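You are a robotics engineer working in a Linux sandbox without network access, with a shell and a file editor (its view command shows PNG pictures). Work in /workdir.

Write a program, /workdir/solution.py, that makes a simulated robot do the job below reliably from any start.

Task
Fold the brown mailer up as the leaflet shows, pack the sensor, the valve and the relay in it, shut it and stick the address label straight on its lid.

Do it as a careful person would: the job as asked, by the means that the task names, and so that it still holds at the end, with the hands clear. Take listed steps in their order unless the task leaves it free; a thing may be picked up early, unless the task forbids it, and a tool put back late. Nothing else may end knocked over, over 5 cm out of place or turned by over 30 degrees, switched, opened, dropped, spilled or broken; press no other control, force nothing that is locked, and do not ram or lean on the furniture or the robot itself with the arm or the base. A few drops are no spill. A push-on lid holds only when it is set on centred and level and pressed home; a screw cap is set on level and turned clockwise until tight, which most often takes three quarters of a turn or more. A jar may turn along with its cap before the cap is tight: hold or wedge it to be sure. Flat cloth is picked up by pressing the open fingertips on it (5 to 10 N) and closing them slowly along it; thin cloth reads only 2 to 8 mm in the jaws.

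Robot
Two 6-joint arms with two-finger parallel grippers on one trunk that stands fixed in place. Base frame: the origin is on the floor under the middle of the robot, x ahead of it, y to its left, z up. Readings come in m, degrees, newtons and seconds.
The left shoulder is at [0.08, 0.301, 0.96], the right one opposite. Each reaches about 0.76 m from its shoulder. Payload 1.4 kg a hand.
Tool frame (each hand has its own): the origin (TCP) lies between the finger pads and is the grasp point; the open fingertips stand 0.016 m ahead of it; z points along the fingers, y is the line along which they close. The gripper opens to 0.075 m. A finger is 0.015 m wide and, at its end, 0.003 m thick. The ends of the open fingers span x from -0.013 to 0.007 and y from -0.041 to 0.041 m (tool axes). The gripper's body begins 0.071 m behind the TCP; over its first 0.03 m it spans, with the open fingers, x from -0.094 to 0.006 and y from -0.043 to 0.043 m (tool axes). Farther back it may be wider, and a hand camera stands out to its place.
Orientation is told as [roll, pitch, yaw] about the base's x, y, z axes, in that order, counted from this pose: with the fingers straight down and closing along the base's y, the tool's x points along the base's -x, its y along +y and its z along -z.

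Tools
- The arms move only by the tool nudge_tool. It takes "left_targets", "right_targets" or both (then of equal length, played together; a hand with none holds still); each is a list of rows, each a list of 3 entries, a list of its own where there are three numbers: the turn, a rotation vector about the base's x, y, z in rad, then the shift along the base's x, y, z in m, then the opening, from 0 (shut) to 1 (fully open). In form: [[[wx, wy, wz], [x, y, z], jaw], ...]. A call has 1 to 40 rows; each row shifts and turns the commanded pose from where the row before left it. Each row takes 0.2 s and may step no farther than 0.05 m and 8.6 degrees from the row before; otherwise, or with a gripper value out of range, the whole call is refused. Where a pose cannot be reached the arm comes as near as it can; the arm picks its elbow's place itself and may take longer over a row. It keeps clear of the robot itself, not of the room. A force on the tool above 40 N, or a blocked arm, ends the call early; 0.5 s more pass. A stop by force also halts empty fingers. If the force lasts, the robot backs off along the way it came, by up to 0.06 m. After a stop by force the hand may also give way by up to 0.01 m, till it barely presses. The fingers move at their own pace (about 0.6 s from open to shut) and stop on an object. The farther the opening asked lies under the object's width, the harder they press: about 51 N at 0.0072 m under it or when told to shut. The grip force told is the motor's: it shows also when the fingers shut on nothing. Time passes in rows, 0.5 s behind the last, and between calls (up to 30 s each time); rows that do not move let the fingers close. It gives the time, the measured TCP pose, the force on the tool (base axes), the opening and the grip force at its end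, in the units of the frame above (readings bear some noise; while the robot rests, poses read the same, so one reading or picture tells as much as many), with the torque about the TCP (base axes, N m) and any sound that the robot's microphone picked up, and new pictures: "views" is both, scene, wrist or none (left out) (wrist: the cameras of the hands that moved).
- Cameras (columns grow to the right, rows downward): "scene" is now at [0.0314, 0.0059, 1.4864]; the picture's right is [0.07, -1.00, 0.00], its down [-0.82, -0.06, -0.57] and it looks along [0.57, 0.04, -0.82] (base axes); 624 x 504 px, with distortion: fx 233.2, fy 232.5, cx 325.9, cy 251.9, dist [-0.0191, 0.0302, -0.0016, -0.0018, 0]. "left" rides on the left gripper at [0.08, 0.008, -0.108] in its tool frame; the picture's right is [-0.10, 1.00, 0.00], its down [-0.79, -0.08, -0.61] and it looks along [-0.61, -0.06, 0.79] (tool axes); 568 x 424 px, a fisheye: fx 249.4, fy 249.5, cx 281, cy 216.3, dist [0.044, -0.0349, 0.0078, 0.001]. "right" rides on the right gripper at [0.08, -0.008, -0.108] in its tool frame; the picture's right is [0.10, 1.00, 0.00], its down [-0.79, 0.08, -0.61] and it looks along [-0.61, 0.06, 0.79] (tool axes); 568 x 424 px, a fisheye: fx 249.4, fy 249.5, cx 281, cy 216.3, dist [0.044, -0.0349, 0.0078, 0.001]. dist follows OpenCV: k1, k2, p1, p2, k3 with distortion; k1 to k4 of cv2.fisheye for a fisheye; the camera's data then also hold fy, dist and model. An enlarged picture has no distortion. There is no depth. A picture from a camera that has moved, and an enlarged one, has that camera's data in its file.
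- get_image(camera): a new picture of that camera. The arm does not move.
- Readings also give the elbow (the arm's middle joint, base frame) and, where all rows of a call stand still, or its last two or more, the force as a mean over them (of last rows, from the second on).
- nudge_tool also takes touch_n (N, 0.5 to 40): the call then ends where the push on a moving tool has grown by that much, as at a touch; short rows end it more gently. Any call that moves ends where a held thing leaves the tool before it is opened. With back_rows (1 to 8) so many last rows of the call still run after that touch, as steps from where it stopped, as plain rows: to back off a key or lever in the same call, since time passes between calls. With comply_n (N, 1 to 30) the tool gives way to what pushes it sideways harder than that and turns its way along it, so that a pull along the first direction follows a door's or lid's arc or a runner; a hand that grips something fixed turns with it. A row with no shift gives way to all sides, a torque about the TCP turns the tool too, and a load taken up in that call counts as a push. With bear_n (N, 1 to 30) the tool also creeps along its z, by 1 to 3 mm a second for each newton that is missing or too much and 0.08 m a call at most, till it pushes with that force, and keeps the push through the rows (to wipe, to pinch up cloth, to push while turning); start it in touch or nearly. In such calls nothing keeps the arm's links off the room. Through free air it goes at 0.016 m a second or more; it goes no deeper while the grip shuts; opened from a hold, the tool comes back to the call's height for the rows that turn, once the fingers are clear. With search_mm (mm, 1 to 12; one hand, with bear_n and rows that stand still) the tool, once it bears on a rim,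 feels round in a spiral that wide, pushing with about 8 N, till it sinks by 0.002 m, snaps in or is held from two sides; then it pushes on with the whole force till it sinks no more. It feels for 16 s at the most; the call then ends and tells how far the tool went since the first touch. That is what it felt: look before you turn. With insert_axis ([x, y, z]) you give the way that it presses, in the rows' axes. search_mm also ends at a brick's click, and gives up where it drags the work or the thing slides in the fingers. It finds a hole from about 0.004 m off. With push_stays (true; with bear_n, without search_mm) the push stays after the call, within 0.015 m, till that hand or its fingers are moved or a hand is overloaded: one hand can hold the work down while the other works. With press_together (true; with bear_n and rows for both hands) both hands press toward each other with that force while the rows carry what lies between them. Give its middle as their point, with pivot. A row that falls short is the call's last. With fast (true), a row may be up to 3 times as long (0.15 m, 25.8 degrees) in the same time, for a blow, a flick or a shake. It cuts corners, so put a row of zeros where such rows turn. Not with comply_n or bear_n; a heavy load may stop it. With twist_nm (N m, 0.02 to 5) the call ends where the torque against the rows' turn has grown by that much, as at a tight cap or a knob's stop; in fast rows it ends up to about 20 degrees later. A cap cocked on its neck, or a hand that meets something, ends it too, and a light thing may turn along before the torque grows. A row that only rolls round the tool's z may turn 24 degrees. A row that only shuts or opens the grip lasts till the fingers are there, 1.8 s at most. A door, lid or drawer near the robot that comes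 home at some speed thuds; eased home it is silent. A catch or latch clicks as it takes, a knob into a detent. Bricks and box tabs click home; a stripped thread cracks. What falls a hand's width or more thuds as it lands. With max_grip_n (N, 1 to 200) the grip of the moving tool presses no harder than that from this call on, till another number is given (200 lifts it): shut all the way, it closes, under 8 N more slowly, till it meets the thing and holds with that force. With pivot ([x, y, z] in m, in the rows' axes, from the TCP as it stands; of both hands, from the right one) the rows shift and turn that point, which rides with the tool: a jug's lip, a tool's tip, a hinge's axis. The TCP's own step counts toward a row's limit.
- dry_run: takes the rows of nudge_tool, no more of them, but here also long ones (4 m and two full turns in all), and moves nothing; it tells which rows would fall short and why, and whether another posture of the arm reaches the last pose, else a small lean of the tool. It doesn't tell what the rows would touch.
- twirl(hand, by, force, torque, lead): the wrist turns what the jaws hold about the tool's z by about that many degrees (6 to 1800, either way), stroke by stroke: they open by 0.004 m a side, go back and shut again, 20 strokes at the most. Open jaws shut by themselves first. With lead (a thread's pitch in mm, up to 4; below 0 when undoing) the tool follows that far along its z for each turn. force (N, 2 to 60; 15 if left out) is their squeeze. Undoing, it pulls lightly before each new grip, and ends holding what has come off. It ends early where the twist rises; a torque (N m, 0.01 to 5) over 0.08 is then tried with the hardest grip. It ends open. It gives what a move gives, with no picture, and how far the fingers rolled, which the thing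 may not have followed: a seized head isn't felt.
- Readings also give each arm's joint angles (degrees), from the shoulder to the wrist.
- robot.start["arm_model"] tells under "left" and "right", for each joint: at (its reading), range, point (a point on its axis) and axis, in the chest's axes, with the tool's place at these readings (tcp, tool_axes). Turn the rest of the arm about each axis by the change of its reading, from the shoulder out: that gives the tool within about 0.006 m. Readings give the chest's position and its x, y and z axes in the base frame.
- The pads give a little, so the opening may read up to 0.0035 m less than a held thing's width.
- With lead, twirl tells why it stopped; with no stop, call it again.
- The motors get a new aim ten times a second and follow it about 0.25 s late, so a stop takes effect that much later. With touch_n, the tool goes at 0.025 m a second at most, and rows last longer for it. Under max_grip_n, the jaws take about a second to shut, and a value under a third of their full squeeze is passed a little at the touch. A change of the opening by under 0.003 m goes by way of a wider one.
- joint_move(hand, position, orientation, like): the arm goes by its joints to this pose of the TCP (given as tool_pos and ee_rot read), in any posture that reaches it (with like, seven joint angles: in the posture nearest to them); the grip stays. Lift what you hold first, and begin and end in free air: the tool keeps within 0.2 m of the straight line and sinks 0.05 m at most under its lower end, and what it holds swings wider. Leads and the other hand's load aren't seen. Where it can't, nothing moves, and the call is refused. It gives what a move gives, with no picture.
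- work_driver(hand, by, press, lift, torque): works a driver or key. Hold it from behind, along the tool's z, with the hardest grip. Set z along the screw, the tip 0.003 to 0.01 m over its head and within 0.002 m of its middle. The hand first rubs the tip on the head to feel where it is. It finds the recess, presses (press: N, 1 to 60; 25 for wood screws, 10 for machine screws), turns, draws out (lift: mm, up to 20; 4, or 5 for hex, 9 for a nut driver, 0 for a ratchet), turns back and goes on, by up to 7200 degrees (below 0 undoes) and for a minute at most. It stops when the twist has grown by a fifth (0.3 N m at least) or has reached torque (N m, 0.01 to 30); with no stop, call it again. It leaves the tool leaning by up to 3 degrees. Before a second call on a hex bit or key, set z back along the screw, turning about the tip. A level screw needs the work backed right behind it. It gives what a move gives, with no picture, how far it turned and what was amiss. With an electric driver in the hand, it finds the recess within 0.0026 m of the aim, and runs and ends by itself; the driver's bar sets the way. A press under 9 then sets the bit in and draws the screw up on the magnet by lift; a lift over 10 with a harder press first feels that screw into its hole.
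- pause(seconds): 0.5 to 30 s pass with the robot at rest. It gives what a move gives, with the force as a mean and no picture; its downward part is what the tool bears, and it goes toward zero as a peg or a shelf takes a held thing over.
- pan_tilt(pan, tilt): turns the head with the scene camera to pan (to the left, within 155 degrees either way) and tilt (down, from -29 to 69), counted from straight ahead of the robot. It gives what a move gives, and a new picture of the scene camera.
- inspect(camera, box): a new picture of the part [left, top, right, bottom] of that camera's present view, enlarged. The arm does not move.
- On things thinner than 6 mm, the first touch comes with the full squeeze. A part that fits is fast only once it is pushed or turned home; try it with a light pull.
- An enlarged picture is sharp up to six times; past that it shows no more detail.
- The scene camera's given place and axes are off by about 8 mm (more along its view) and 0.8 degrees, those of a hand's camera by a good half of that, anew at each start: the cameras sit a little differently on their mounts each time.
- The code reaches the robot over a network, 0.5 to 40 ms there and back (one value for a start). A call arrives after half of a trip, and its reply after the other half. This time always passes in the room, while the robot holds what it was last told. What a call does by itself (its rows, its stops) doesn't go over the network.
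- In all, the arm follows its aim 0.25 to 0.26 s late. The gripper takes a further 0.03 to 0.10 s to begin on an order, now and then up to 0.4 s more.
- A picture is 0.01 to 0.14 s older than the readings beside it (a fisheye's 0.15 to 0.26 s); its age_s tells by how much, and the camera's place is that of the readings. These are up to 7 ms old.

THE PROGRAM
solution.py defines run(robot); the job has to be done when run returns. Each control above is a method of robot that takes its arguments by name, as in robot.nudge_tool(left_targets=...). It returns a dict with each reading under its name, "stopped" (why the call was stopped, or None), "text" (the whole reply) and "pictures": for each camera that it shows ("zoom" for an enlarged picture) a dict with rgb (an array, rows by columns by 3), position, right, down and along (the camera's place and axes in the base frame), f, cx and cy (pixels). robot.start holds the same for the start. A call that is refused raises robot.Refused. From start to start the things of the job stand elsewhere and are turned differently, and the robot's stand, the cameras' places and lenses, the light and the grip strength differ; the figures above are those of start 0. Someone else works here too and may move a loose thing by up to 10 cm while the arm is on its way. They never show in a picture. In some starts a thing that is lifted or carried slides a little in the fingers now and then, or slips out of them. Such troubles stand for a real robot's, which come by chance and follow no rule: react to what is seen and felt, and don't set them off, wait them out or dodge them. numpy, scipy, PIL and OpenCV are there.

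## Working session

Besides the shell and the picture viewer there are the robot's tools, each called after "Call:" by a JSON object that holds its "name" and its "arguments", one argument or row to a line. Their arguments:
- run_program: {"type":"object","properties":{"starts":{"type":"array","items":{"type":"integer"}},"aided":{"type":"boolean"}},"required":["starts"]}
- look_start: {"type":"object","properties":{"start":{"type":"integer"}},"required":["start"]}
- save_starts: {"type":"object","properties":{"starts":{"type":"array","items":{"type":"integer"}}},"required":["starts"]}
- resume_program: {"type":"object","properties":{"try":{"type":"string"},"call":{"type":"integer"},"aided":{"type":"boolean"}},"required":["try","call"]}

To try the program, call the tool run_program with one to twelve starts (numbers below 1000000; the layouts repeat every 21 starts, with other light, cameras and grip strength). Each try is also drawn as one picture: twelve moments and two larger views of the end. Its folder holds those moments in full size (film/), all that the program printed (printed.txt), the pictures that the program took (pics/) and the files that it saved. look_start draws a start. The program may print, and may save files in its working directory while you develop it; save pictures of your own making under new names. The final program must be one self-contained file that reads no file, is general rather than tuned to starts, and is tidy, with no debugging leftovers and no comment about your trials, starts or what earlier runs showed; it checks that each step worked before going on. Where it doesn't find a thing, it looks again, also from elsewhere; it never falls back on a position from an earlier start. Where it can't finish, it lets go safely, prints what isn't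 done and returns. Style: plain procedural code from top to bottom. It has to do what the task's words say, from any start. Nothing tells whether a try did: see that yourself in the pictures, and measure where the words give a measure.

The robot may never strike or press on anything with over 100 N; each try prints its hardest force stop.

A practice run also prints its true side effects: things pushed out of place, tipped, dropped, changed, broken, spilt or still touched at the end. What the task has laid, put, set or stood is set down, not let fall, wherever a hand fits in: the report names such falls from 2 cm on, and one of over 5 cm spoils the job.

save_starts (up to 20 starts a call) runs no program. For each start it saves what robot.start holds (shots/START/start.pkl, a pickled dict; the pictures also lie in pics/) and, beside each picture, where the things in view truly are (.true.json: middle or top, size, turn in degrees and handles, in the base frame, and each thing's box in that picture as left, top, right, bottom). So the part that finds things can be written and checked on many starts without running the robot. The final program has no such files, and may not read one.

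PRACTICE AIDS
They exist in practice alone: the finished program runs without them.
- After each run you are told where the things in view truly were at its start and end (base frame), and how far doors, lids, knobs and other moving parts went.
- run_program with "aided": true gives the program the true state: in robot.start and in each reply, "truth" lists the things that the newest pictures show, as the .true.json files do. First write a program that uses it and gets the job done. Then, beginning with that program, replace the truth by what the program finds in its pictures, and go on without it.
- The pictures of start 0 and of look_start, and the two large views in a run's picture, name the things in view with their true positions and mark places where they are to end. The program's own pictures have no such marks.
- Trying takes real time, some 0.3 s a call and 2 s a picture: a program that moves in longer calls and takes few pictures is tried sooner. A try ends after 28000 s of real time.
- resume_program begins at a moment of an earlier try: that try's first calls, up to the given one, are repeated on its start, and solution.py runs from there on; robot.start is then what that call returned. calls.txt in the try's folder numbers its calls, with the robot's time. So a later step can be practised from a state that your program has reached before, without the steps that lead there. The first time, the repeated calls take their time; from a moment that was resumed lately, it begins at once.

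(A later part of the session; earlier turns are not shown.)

```bash
cd /workdir; ls; wc -l src/*.py dev/*.py; cat src/a_base.py src/b_model.py
```

```text
__pycache__
dev
pics
runs
scratch
shots
solution.py
src
start0
   114 src/a_base.py
    97 src/b_model.py
   167 src/c_see.py
   178 src/d_move.py
   176 src/e_find.py
   120 src/f_fold.py
     3 dev/L.py
    20 dev/body.py
    15 dev/cal1.py
    23 dev/cal2.py
    32 dev/core0.py
    70 dev/core1.py
    98 dev/core2.py
    47 dev/dbg.py
    15 dev/e1.py
    22 dev/e10.py
    19 dev/e11.py
    53 dev/e12.py
    48 dev/e13.py
    14 dev/e14.py
    23 dev/e15.py
     6 dev/e16.py
    22 dev/e2.py
    20 dev/e3.py
    23 dev/e4.py
    25 dev/e5.py
    19 dev/e6.py
    15 dev/e7.py
    45 dev/e8.py
    16 dev/e9.py
    23 dev/fit1.py
    10 dev/go.py
    17 dev/go2.py
    19 dev/guard.py
    20 dev/handview.py
    17 dev/kin.py
    12 dev/mont.py
     9 dev/o.py
    19 dev/rect.py
    18 dev/replay.py
   179 dev/sur.py
    14 dev/tops.py
  1902 total
import re

import numpy as np
import cv2
from scipy.optimize import least_squares
from scipy.spatial.transform import Rotation

# Lengths are in mm, angles in degrees, forces in N. A pose is a 4 x 4 matrix.

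TABLE = 740.0
SIDE = {'left': 1, 'right': -1}
S = {}


# ---------------------------------------------------------------- geometry

def sin(a):
    return np.sin(np.radians(a))


def cos(a):
    return np.cos(np.radians(a))


def unit(v):
    v = np.asarray(v, float)
    return v / (np.linalg.norm(v, axis=-1, keepdims=True) + 1e-12)


def shift(*p):
    T = np.eye(4)
    T[:3, 3] = np.ravel(p)
    return T


def turn(axis, angle, about=(0, 0, 0)):
    """The pose that turns by angle round the axis through a point."""
    T = np.eye(4)
    T[:3, :3] = cv2.Rodrigues(unit(axis) * np.radians(angle))[0]
    T[:3, 3] = about - T[:3, :3] @ about
    return T


def twist(v):
    """The pose made of a shift v[:3] and a rotation vector v[3:]."""
    return shift(v[:3]) @ turn(v[3:], np.linalg.norm(v[3:]))


def rotvec(T):
    return np.degrees(Rotation.from_matrix(T[:3, :3]).as_rotvec())


def inv(T):
    return np.linalg.inv(T)


def at(T, p):
    return np.asarray(p, float) @ T[:3, :3].T + T[:3, 3]


def flat_pose(x, y, yaw, z=TABLE):
    return shift(x, y, z) @ turn(Z, yaw)


def heading(T):
    return np.degrees(np.arctan2(T[1, 0], T[0, 0]))


def wrap(a, period=360):
    return (a + period / 2) % period - period / 2


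X, Y, Z = np.eye(3)
DOWN = np.diag([-1.0, 1, -1, 1])


# ---------------------------------------------------------------- the arms' joints

def chain(h, q):
    """A point on each joint's axis, the axes, and the tool's pose."""
    s = SIDE[h]
    base = shift(60, 300 * s, 960) @ turn(Z, -s * q[0])
    upper = base @ shift(20, 0, 0) @ turn(Y, q[1])
    fore = upper @ shift(0, 0, 264) @ turn(Y, q[2] - 90)
    wrist = fore @ shift(245, 0, 60) @ turn(Y, q[3] - 90)
    hand = wrist @ shift(0, 0, -74) @ turn(X, s * (q[4] - 90)) @ turn(Z, s * q[5]) @ DOWN
    points = np.array([T[:3, 3] for T in (base, upper, fore, wrist, hand, hand)])
    axes = np.array([-s * Z, base[:3, 1], base[:3, 1], base[:3, 1], s * wrist[:3, 0], -s * hand[:3, 2]])
    return points, axes, hand @ shift(44, 0, 166.3)


def forward(h, q):
    return chain(h, q)[2]


def joints_for(h, T):
    s = SIDE[h]
    w = at(T, [-44, 0, -166.3]) - [60, 300 * s, 960]
    yaw = np.degrees(np.arctan2(w[1], w[0]))
    pitch, roll, spin = Rotation.from_matrix((turn(Z, -yaw) @ T @ DOWN)[:3, :3]).as_euler('YXZ', degrees=True)
    v = np.array([np.hypot(w[0], w[1]) - 20 + 74 * sin(pitch), w[2] + 74 * cos(pitch)])
    fore = np.hypot(245, 60)
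    bend = np.degrees(np.arccos(np.clip((v @ v - 264 ** 2 - fore ** 2) / (2 * 264 * fore), -1, 1)))
    q2 = np.degrees(np.arctan2(v[0], v[1]) - np.arctan2(fore * sin(bend), 264 + fore * cos(bend)))
    q3 = bend + np.degrees(np.arctan2(60, 245))
    return np.array([-s * yaw, q2, q3, pitch + 180 - q2 - q3, s * roll + 90, s * spin])


def read_pose(h, reply):
    T = shift(1000 * np.array(reply[h + '_tool_pos']))
    T[:3, :3] = Rotation.from_euler('xyz', reply[h + '_ee_rot'], degrees=True).as_matrix()
    return T @ DOWN


# ---------------------------------------------------------------- the mailer
# Its own axes: the origin is under the middle of the floor, x runs along the front wall, y toward the lid.

CARD = 3.0


def mirrored(half):
    return half + [(-x, y) for x, y in half[::-1]]


def make_panels():
    """For each panel: its parent, a point of its crease, the crease's direction, and its outline in the flat blank."""
    notch = [(11 * cos(a), -124 + 11 * sin(a)) for a in (0, 25, 50, 75)]
    ear = [(90, 62.5), (141, 62.5), (144, 66), (144, 107), (120, 120.5), (90, 120.5)]
    wing = [(82.7, 126), (95, 128), (108, 136), (123, 153), (138, 176), (138, 214.5), (82.7, 233)]
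    panels = {
        'floor': (None, (0, 0), X, mirrored([(93, -59), (93, 59)])),
        'front': ('floor', (0, -59), -X, mirrored([(90, -59), (90, -124)] + notch)),
        'back': ('floor', (0, 59), X, mirrored([(90, 59), (90, 124)])),
        'lid': ('back', (0, 124), X, mirrored([(82.7, 124), (82.7, 239)])),
        'tuck': ('lid', (0, 239), X, mirrored([(77.5, 239), (77.5, 281), (72, 294), (60, 299)]))}
    for s, n in ((-1, 'L'), (1, 'R')):
        for name, parent, x, outline in (
                ('front ear', 'front', 90, [(x, -y) for x, y in ear]),
                ('back ear', 'back', 90, ear),
                ('wing', 'lid', 82.7, wing),
                ('outer', 'floor', 93, [(93, -59), (99, -60.5), (158.5, -60.5), (158.5, 60.5), (99, 60.5), (93, 59)]),
                ('top', 'outer' + n, 158.5, [(158.5, -56.5), (165, -56.5), (165, 56.5), (158.5, 56.5)]),
                ('inner', 'top' + n, 165, [(165, -56.5), (227.7, -53.7), (227.7, -43), (230.5, -43), (230.5, -20),
                                          (227.7, -20), (227.7, 20), (230.5, 20), (230.5, 43), (227.7, 43),
                                          (227.7, 53.7), (165, 56.5)])):
            panels[name + n] = (parent, (s * x, 0), -s * Y, [(s * x, y) for x, y in outline])
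    return panels


PANELS = make_panels()


def panel_poses(folds):
    """Where the folds take each panel of the flat blank."""
    poses = {None: np.eye(4)}
    for name, (parent, point, axis, _) in PANELS.items():
        poses[name] = poses[parent] @ turn(axis, folds.get(name, 0), np.array([*point, CARD / 2]))
    return poses


def make_rims():
    """Points along the outline of both faces of each panel, with the outline's direction."""
    rims = {}
    for name, (_, _, _, outline) in PANELS.items():
        corners = np.array(outline, float)
        points, ways = [], []
        for a, b in zip(corners, np.roll(corners, -1, 0)):
            n = int(np.linalg.norm(b - a) / 4) + 1
            points += [a + (b - a) * k / n for k in range(n)]
            ways += [unit(b - a) * (k > 0) for k in range(n)]
        rims[name] = (np.array([[(*p, z) for p in points] for z in (0, CARD)]), np.array([(*w, 0) for w in ways]))
    return rims


def make_lines():
    """The dark lines on the inner face (creases, cuts and slots): their panel, the folds that spoil them, and points."""
    lines = [('floor', ['front'], (-85, -59), (85, -59)), ('floor', ['back'], (-85, 59), (85, 59)),
             ('back', ['lid'], (-78, 124), (78, 124)), ('lid', ['tuck'], (-73, 239), (73, 239))]
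    for s, n in ((-1, 'L'), (1, 'R')):
        lines.append(('lid', ['wing' + n], (82.7 * s, 132), (82.7 * s, 228)))
        for t, wall in ((-1, 'front'), (1, 'back')):
            lines += [('floor', ['outer' + n], (86.7 * s, 22 * t), (86.7 * s, 41 * t)),
                      (wall, [wall + ' ear' + n], (90 * s, 67 * t), (90 * s, 117 * t)),
                      ('floor', [wall, wall + ' ear' + n, 'outer' + n], (100 * s, 61.5 * t), (138 * s, 61.5 * t))]
    return [(panel, spoil, np.linspace((*a, CARD), (*b, CARD), int(np.hypot(*np.subtract(a, b)) / 4)))
            for panel, spoil, a, b in lines]


def make_flat():
    """The flat blank as a picture of panel numbers, 1 mm a pixel, with its origin at (250, 150)."""
    flat = np.zeros((470, 500), np.float32)
    for i, (_, _, _, outline) in enumerate(PANELS.values()):
        cv2.fillPoly(flat, [np.round(np.add(outline, (250, 150))).astype(np.int32)], i + 1)
    return flat


RIMS, LINES, FLAT = make_rims(), make_lines(), make_flat()


def hidden(points, eye, poses):
    """Which points a panel hides from the eye; all in the mailer's axes."""
    covered = np.zeros(len(points), bool)
    for i, name in enumerate(PANELS):
        T = shift(0, 0, -CARD / 2) @ inv(poses[name])
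        p, e = at(T, points), at(T, eye)
        crossing = p + (e - p) * (p[:, 2:] / (p[:, 2:] - e[2] + 1e-9))
        u, v = np.clip(crossing[:, :2] + (250, 150), 0, (499, 469)).round().astype(int).T
        covered |= (p[:, 2] * e[2] < 0) & (abs(p[:, 2]) > 2.5) & (FLAT[v, u] == i + 1)
    return covered
```

```bash
cd /workdir; cat src/d_move.py src/f_fold.py dev/e16.py dev/mk.sh dev/dbg.py
```

```text
# ---------------------------------------------------------------- moving the arms

LOW = np.array([-148, -88, 15, -88, 2, -118.0])
HIGH = np.array([173, 118, 175, 88, 178, 118.0])
STIFFNESS = np.radians([80, 80, 80, 10, 10, 10]) * 1000  # N mm a degree
FRICTION = np.array([0.35, 1.15, 0.9, 0.85, 0.65, 0.62])  # degrees by which a joint trails its command
TIP = np.array([0, 0, 16.0])
OPEN = 75.0


class Failed(Exception):
    """A step did not work."""


def call(name, **arguments):
    reply = getattr(S['robot'], name)(**arguments)
    if 'left_tool_pos' in reply:
        S['reply'] = reply
    return reply


def begin(robot):
    S.update(robot=robot, reply=robot.start, box=np.eye(4), folds={}, scene=np.eye(4))
    for h in SIDE:
        T = read_pose(h, robot.start)
        S[h] = dict(command=T, q=joints_for(h, T), lead=np.zeros(6), offsets=np.zeros(6), local=np.zeros(6),
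                    trim=np.zeros(6), jaw=OPEN, way=way(T), mount=MOUNT[h])


def read_joints(h):
    return joints_for(h, read_pose(h, S['reply']))


def tool_pose(h):
    """Where the hand truly is."""
    return twist_at(forward(h, read_joints(h) + S[h]['offsets']), S[h]['local'])


def twist_at(T, v):
    """A tool pose shifted by v[:3] and turned by v[3:] about its tip, in base axes."""
    return shift(v[:3]) @ turn(v[3:], np.linalg.norm(v[3:]), at(T, TIP)) @ T


def gap(h):
    return 1000 * S['reply'][h + '_finger_gap']


def way(pose, point=TIP, force=(0, 0, 0), jaw=None, free=False):
    """A pose to pass, with the force that the tool's point is to push with; a free one is reached joint by joint."""
    return dict(pose=pose, point=np.array(point, float), force=np.array(force, float), jaw=jaw, free=free)


def aim(place, fingers, closing, point=TIP, force=(0, 0, 0), frame=None, **more):
    """The way that puts a point of the tool at a place; everything is given in the mailer's axes or another frame."""
    frame = S['box'] if frame is None else frame
    z = unit(fingers)
    y = unit(closing - z * (z @ closing))
    T = np.eye(4)
    T[:3, :3] = np.column_stack([np.cross(y, z), y, z])
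    return way(frame @ shift(place) @ T @ shift(-np.array(point)), point, frame[:3, :3] @ force, **more)


def shifted(w, by=(0, 0, 0), force=None, frame=None, **more):
    """The same way, moved along the mailer's axes or with another force."""
    R = (S['box'] if frame is None else frame)[:3, :3]
    return {**w, 'pose': shift(R @ by) @ w['pose'], 'force': w['force'] if force is None else R @ force,
            'jaw': None, 'free': False, **more}


def margin(h, pose):
    """By how many degrees the joints stay inside their ranges."""
    q = joints_for(h, pose) - S[h]['offsets']
    return min((q - LOW).min(), (HIGH - q).min(), q[2] - 20)


def between(h, a, b, step):
    """The ways of single rows from a to b."""
    start, end = at(a['pose'], b['point']), at(b['pose'], b['point'])
    spin = rotvec(b['pose'] @ inv(a['pose']))
    qa, qb = joints_for(h, a['pose']), joints_for(h, b['pose'])
    angle = np.linalg.norm(qb - qa) if b['free'] else np.linalg.norm(spin)
    n = int(max(np.linalg.norm(end - start) / step, angle / min(7.5, 0.6 * step),
                np.linalg.norm(b['force'] - a['force']) / 2.5)) + 1
    ways = []
    for t in np.arange(1, n + 1) / n:
        pose = (forward(h, qa + t * (qb - qa)) if b['free'] else
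                shift(t * (end - start)) @ turn(spin, t * np.linalg.norm(spin), start) @ a['pose'])
        ways.append({**b, 'pose': pose, 'force': a['force'] + t * (b['force'] - a['force'])})
    return ways


def command_for(h, w):
    """The command that brings the soft, rubbing joints to a way."""
    arm = S[h]
    q = joints_for(h, twist_at(w['pose'], arm['trim'] - arm['local'])) - arm['offsets']
    arm['lead'] = np.clip(arm['lead'] + 8 * (q - arm['q']), -FRICTION, FRICTION)
    arm['q'], arm['way'] = q, w
    points, axes, T = chain(h, q)
    load = np.cross(axes, at(T, w['point']) - points) @ w['force'] / STIFFNESS
    return forward(h, np.clip(q + arm['lead'] + load, LOW + 0.5, HIGH - 0.5))


def move(step=30, rest=0, options=None, **ways):
    """Takes one or both hands along their ways, by about step mm a row; two hands keep in time way by way."""
    goals = []
    for i in range(max(map(len, ways.values()))):
        paths = {h: between(h, S[h]['way'], w[i], step) if i < len(w) else [S[h]['way']] for h, w in ways.items()}
        n = max(map(len, paths.values()))
        for k in range(n):
            goals.append({})
            for h, path in paths.items():
                w = path[-(-(k + 1) * len(path) // n) - 1]
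                S[h]['jaw'] = S[h]['jaw'] if w['jaw'] is None else w['jaw']
                goals[-1][h] = command_for(h, w), S[h]['jaw']
    return play(goals + goals[-1:] * rest, options or {})


def play(goals, options):
    """Sends the hands through commanded poses and openings, and returns all that the robot said."""
    said = ''
    while goals:
        rows, reached = {h: [] for h in goals[0]}, []
        command = {h: S[h]['command'] for h in rows}
        for i, goal in enumerate(goals):
            steps = {h: np.r_[(T - command[h])[:3, 3], rotvec(T @ inv(command[h]))] for h, (T, _) in goal.items()}
            parts = int(max(max(np.linalg.norm(v[:3]) / 49, np.linalg.norm(v[3:]) / 8.5) for v in steps.values())) + 1
            if len(reached) + parts > 40:
                break
            for _ in range(parts):
                for h, v in steps.items():
                    rows[h].append([list(np.radians(v[3:] / parts)), list(v[:3] / parts / 1000), goal[h][1] / OPEN])
                    command[h] = shift(v[:3] / parts) @ turn(v[3:], np.linalg.norm(v[3:]) / parts, command[h][:3, 3]) @ command[h]
                reached.append((i, dict(command)))
        reply = call('nudge_tool', **{h + '_targets': r for h, r in rows.items()}, **options)
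        said += reply['text']
        cut = re.search(r'(?:stopped in|as the arm can:) row (\d+)', reply['text'])
        done, command = reached[int(cut[1]) - 1 if cut else -1]
        for h in rows:
            S[h]['command'] = read_pose(h, reply) if reply['stopped'] else command[h]
        if reply['stopped'] and 'held thing left' not in reply['stopped'] or 'out of reach' in reply['text']:
            raise Failed('a move ended short: ' + (reply['stopped'] or re.search('out of reach.*', reply['text'])[0]))
        goals = goals[done + 1:]
    return said


def miss(h):
    """How far the tool's point is from its way, in the mailer's axes."""
    w = S[h]['way']
    return S['box'][:3, :3].T @ (at(tool_pose(h), w['point']) - at(w['pose'], w['point']))


def where(h, point=None):
    """The place of a point of the tool in the mailer's axes."""
    return at(inv(S['box']) @ tool_pose(h), S[h]['way']['point'] if point is None else point)


def settle(h, axes=(1, 1, 1), close=0.8, tries=3):
    """Corrects the command till the hand is on its way along the given axes of the mailer."""
    for _ in range(tries):
        off = S['box'][:3, :3] @ (miss(h) * axes)
        tilt = rotvec(tool_pose(h) @ inv(S[h]['way']['pose']))
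        if np.linalg.norm(off) < close:
            return
        S[h]['trim'] = np.clip(S[h]['trim'] - 0.7 * np.r_[off, tilt], -25, 25)
        move(**{h: [S[h]['way']]})


def travel(**ways):
    """Takes hands through free air."""
    for h in ways:
        S[h]['trim'] = np.zeros(6)
    move(step=45, **{h: [{**w, 'free': True} for w in path] for h, path in ways.items()})


def parked(h):
    return way(shift(270, 400 * SIDE[h], 960) @ DOWN, jaw=OPEN)


# ---------------------------------------------------------------- creasing the flat blank

OTHER = {'left': 'right', 'right': 'left'}


def crease(h, hinge, out, closing, length, force):
    """A flap that hand h folds: a point of its hinge, the way to its free edge, and the force that it takes there."""
    return dict(h=h, hinge=np.array([*hinge, CARD / 2]), out=out, closing=closing, length=length, force=force)


def on_flap(c, angle, inset=0, push=0, turning=0, drop=0, lean=4.5, side=0, jaw=OPEN):
    """The way that puts the outer finger's pad under a flap at an angle, pushing toward its hinge and round it."""
    out = c['out']
    along, normal = out * cos(angle) + Z * sin(angle), Z * cos(angle) - out * sin(angle)
    place = c['hinge'] + (c['length'] - inset) * along - CARD / 2 * normal - drop * Z
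    return aim(place, -out * sin(lean) - Z * cos(lean) + side * X, c['closing'], [0, out @ c['closing'] * jaw / 2, 16],
               turning * normal - push * along, jaw=jaw)


def pin(h, x, y, lean=45, back=0):
    """The way of shut fingers that hold the card down."""
    return aim([x, y, CARD + 1], [SIDE[h] * sin(lean), -back, -cos(lean)], -X, jaw=0)


def pinned(c, hold, ways, step=8):
    """Moves the folding hand, while the other one presses the card down and leans against its push."""
    h = c['h']
    forces = [S['box'][:3, :3].T @ w['force'] * [-0.7, -0.7, 0] - 17 * Z for w in ways]
    move(step=step, **{h: ways, OTHER[h]: [shifted(hold, force=f) for f in forces]})


def set_down(h, w, g, hold):
    """Brings hand h close over its way w, and pins the card with hand g."""
    travel(**{h: [shifted(w, 80 * Z, jaw=w['jaw']), shifted(w, 25 * Z)],
              g: [shifted(hold, 90 * Z, jaw=0), shifted(hold, 20 * Z)]})
    before = S['box']
    look(h)
    w, hold = ({**v, 'pose': S['box'] @ inv(before) @ v['pose']} for v in (w, hold))
    move(step=6, **{h: [shifted(w, 8 * Z)], g: [hold, shifted(hold, force=-17 * Z)]})
    settle(h, close=1.2)
    return hold


def catch_edge(c, hold, top, push):
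    """Lifts a flat flap by the friction of one pad on its edge, far enough for it to stay off the table."""
    h, force = c['h'], c['force']
    for attempt in range(4):
        start = on_flap(c, 0, -6)
        pinned(c, hold, [start, shifted(start, force=-5 * Z), on_flap(c, 0, -6, 1, -3), on_flap(c, 0, 0, 3, -3),
                         on_flap(c, 0, 0, push, -5)], 4)
        debug('in', miss(h))
        pinned(c, hold, [on_flap(c, 0, 0, push, -1), on_flap(c, 0.3 * top, 0, push, 0.7 * force),
                         on_flap(c, 0.6 * top, 0, push, force), on_flap(c, top, 0, push, force)], 7)
        caught = -miss(h) @ c['out'] < 2.5 * push
        debug('catch', caught, miss(h))
        pinned(c, hold, [on_flap(c, top), on_flap(c, 0.7 * top, -6), on_flap(c, 0.3 * top, -10)], 12)
        if caught:
            return
    raise Failed('the edge of a flap slips off the finger')


def swept(c, angle, effort=1, lean=12, side=0, jaw=24):
    """The way of the finger that takes a flap round: under its edge at first, then on its outer face."""
    t = np.clip((angle - 45) / 40, 0, 1)
    force = effort * c['force']
    return on_flap(c, angle, 13 * t, force * (1 - 0.7 * t), force * (1 + 0.25 * t), 8 * (1 - t), lean, side * t,
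                   OPEN + t * (jaw - OPEN))


def overfold(c, hold, rest):
    """Takes a flap from where it rests right over, and presses its crease flat."""
    pinned(c, hold, [on_flap(c, 5, -10, lean=12), swept(c, rest, 0.3)] + [swept(c, a) for a in range(30, 171, 14)]
           + [on_flap(c, 178, 13, 0, 10, 0, 12, 0, 24)], 9)
    debug('pressed', miss(c['h']))


def crease_back_ear(h):
    s = SIDE[h]
    ear = crease(h, (-90 * s, 85), -s * X, -X, 54, 2.3)
    hold = set_down(h, on_flap(ear, 0, -6), OTHER[h], pin(OTHER[h], 30 * s, 85))
    catch_edge(ear, hold, 42, 7)
    peek('caught', c=(0, 60, 20))
    overfold(ear, hold, 15)
    peek('flat', c=(0, 60, 20))
    if h == 'left':
        call('pause', seconds=10)
    pinned(ear, hold, [swept(ear, a, 0) for a in range(160, 69, -18)], 14)
    peek('free', c=(0, 60, 20))
    move(**{h: [shifted(S[h]['way'], 50 * Z)], OTHER[h]: [hold, shifted(hold, 80 * Z)]})
    S['folds']['back ear' + h[0].upper()] = 88


def on_ear(h, wall, angle, deep=30, **more):
    """The way that has the standing ear of a wall between the fingers, with that wall raised by an angle."""
    t = 1 if wall == 'back' else -1
    frame = S['box'] @ turn(t * X, angle, np.array([0, 59 * t, CARD / 2]))
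    return aim([-90 * SIDE[h], 85 * t, 55 - deep], -Z, -X, frame=frame, **more)


def start_front_crease():
    """Pins the front wall and tilts the rest of the blank up by an ear: the wall then stays off the table."""
    grasp, hold = on_ear('left', 'back', 0), pin('right', 35, -73, 12)
    travel(left=[shifted(grasp, 70 * Z, jaw=40)], right=[shifted(hold, 90 * Z, jaw=0), shifted(hold, 20 * Z)])
    move(step=10, left=[grasp], right=[hold, shifted(hold, force=-17 * Z)])
    move(rest=2, left=[{**grasp, 'jaw': 0}])
    debug('pinch', gap('left'), miss('left'))

    def tilted(angle, force):
        T = S['box'] @ turn(X, angle, np.array([0, -59, CARD / 2])) @ inv(S['box'])
        return {**grasp, 'pose': T @ grasp['pose'], 'force': T[:3, 2] * force}

    move(step=12, left=[tilted(a, min(3.2, a / 4)) for a in (12, 24, 36)])
    debug('tilted', miss('left')); peek('tilted')
    move(step=15, left=[tilted(24, 0), tilted(12, 0)], right=[shifted(hold, force=-8 * Z), hold])
    move(step=12, left=[tilted(6, 0), tilted(0, -1)], right=[shifted(hold, 10 * Z), shifted(hold, 25 * Z)])
    move(rest=1, left=[{**grasp, 'jaw': 40}])
    move(left=[shifted(grasp, 70 * Z)], right=[shifted(hold, 90 * Z)])
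    S['folds']['front'] = 12


SUR=dict(pose=(0.411,0.009,-79))
def run(robot):
    if STATE: restore(robot)
    else: begin(robot); travel(**{h:[parked(h)] for h in SIDE}); calibrate(*find_mailer()); checkpoint('cal')
    crease_back_ear('right'); crease_back_ear('left'); checkpoint('ears')
    start_front_crease(); travel(**{h:[parked(h)] for h in SIDE}); look(moved=10,unsure={'front':8,'back earL':15,'back earR':15}); checkpoint('set')
#!/bin/bash
# mk.sh prog.py [run folder, checkpoint]
cd /workdir; cat src/[a-y]_*.py dev/dbg.py $1 > solution.py
if [ -n "$2" ]; then echo "STATE='$(cat runs/$2/ck_$3.txt)'; STATE_N=$(cat runs/$2/ck_$3.n)" >> solution.py; echo call $(cat runs/$2/ck_$3.n); else echo "STATE=None" >> solution.py; fi
python3 -m py_compile solution.py
def overlay(pic,T,folds,up=1):
    im=cv2.resize(pic['rgb'],None,fx=up,fy=up,interpolation=cv2.INTER_CUBIC); im=np.clip(im*(225/np.percentile(im,95)),0,255).astype('u1').copy(); poses=panel_poses(folds)
    for name,(rim,_) in RIMS.items():
        p=project(pic,at(T@poses[name],rim.mean(0))); cv2.polylines(im,[(np.clip((p+.5)*up-.5,-3000,3000)*8).astype('i4')],True,(255,0,255),1,cv2.LINE_AA,3)
    for p in match(pic,T,folds,3)[2]: cv2.circle(im,tuple(((p+.5)*up).astype(int)),1,(0,255,0),-1)
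    return im
def sheet(I,cols=3,w=None,out='/workdir/scratch/m.png'):
    w=w or I[0].shape[1]; h=int(w*I[0].shape[0]/I[0].shape[1]); I=[cv2.resize(i,(w,h),interpolation=cv2.INTER_AREA) for i in I]; I+=[I[0]*0]*(-len(I)%cols)
    cv2.imwrite(out,np.vstack([np.hstack(I[i:i+cols]) for i in range(0,len(I),cols)])[...,::-1])
import pickle,zlib,base64,traceback,time
np.set_printoptions(precision=1,suppress=True,linewidth=200)
D=dict(n=0,k=0,truth={})
_call=call
def call(name,**kw):
    r=_call(name,**kw); D['n']+=1
    if not D.get('sur') and not D.get('replay'):
        with open('log.pkl','ab') as f: pickle.dump((name,{**r,'pictures':{k:{**p,'rgb':cv2.imencode('.png',p['rgb'])[1]} for k,p in (r.get('pictures') or {}).items()}}),f)
    if r.get('truth'): D['truth']={t['name'].replace('brown mailer ',''):t for t in r['truth']}; D['tn']=D['n']
    ex=[l for l in r.get('text','').split('\n') if l and name=='nudge_tool' and not l.startswith(('left_','right_','time','chest','head','left joint','right joint'))]
    if ex: print('  !',D['n'],ex)
    return r
_ov=overlay
def debug(*a,overlay=None):
    print('[%d]'%D['n'],*a,end='')
    if overlay and 'rgb' in overlay[0]:
        cv2.imwrite('o%03d.jpg'%D['n'],_ov(*overlay)[...,::-1])
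        pickle.dump(({k:v for k,v in overlay[0].items() if k not in('brown','pale','warm','valid','red')},*overlay[1:]),open('o%03d.pkl'%D['n'],'wb'))
    print(' '+truths() if D.get('tn')==D['n'] else '')
def truths():
    T=D['truth']; o=' '.join('%s=%.0f'%(k.replace('left ','L').replace('right ','R').replace(' wall','').replace(' ',''),v['now']) for k,v in T.items() if abs(v.get('now',0))>0.7)
    if 'brown mailer' in T: t=T['brown mailer']; o+=' box%s y%.0f t%d'%(at(inv(S['box']),np.array(t['centre'])*1000).round(0),wrap(t['yaw']-heading(S['box'])),t['tilt'])
    return '| '+o
def rep(h,tag=''):
    print('[%d]'%D['n'],tag,h[0],'at',where(h),'miss',miss(h),'rot',S['box'][:3,:3].T@rotvec(tool_pose(h)@inv(S[h]['way']['pose'])),'F',S['box'][:3,:3].T@S['reply'][h+'_contact_force'],'gap %.1f grip %.0f'%(gap(h),S['reply'][h+'_gripper_force']))
def peek(tag='',cam='scene',c=(0,0,30),half=170):
    if D.get('sur'): call('inspect')
    elif cam=='scene': p=enlarged(at(S['box'],c),half)
    else: p=picture(cam)
    debug(tag)
    if not D.get('sur') and not D.get('replay'): cv2.imwrite('o%03d.jpg'%D['n'],np.clip(p['rgb'][...,::-1]*(225/np.percentile(p['rgb'],95)),0,255).astype("u1"))
def checkpoint(name):
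    st={k:v for k,v in S.items() if k not in('robot','reply','view')}; st['view']={k:(v if k!='rgb' else np.zeros(v.shape,'u1')) for k,v in S['view'].items() if k not in('brown','pale','warm','valid','red')}
    st['reply']={k:v for k,v in S['reply'].items() if k not in('pictures','truth')}
    open('ck_%s.txt'%name,'w').write(base64.b64encode(zlib.compress(pickle.dumps(st))).decode()); print('CHECKPOINT',name,'call',D['n'],'t',S['reply']['time'])
    open('ck_%s.n'%name,'w').write(str(D['n']))
def restore(robot):
    S.update(pickle.loads(zlib.decompress(base64.b64decode(STATE)))); S['robot']=robot; D['n']=STATE_N
```

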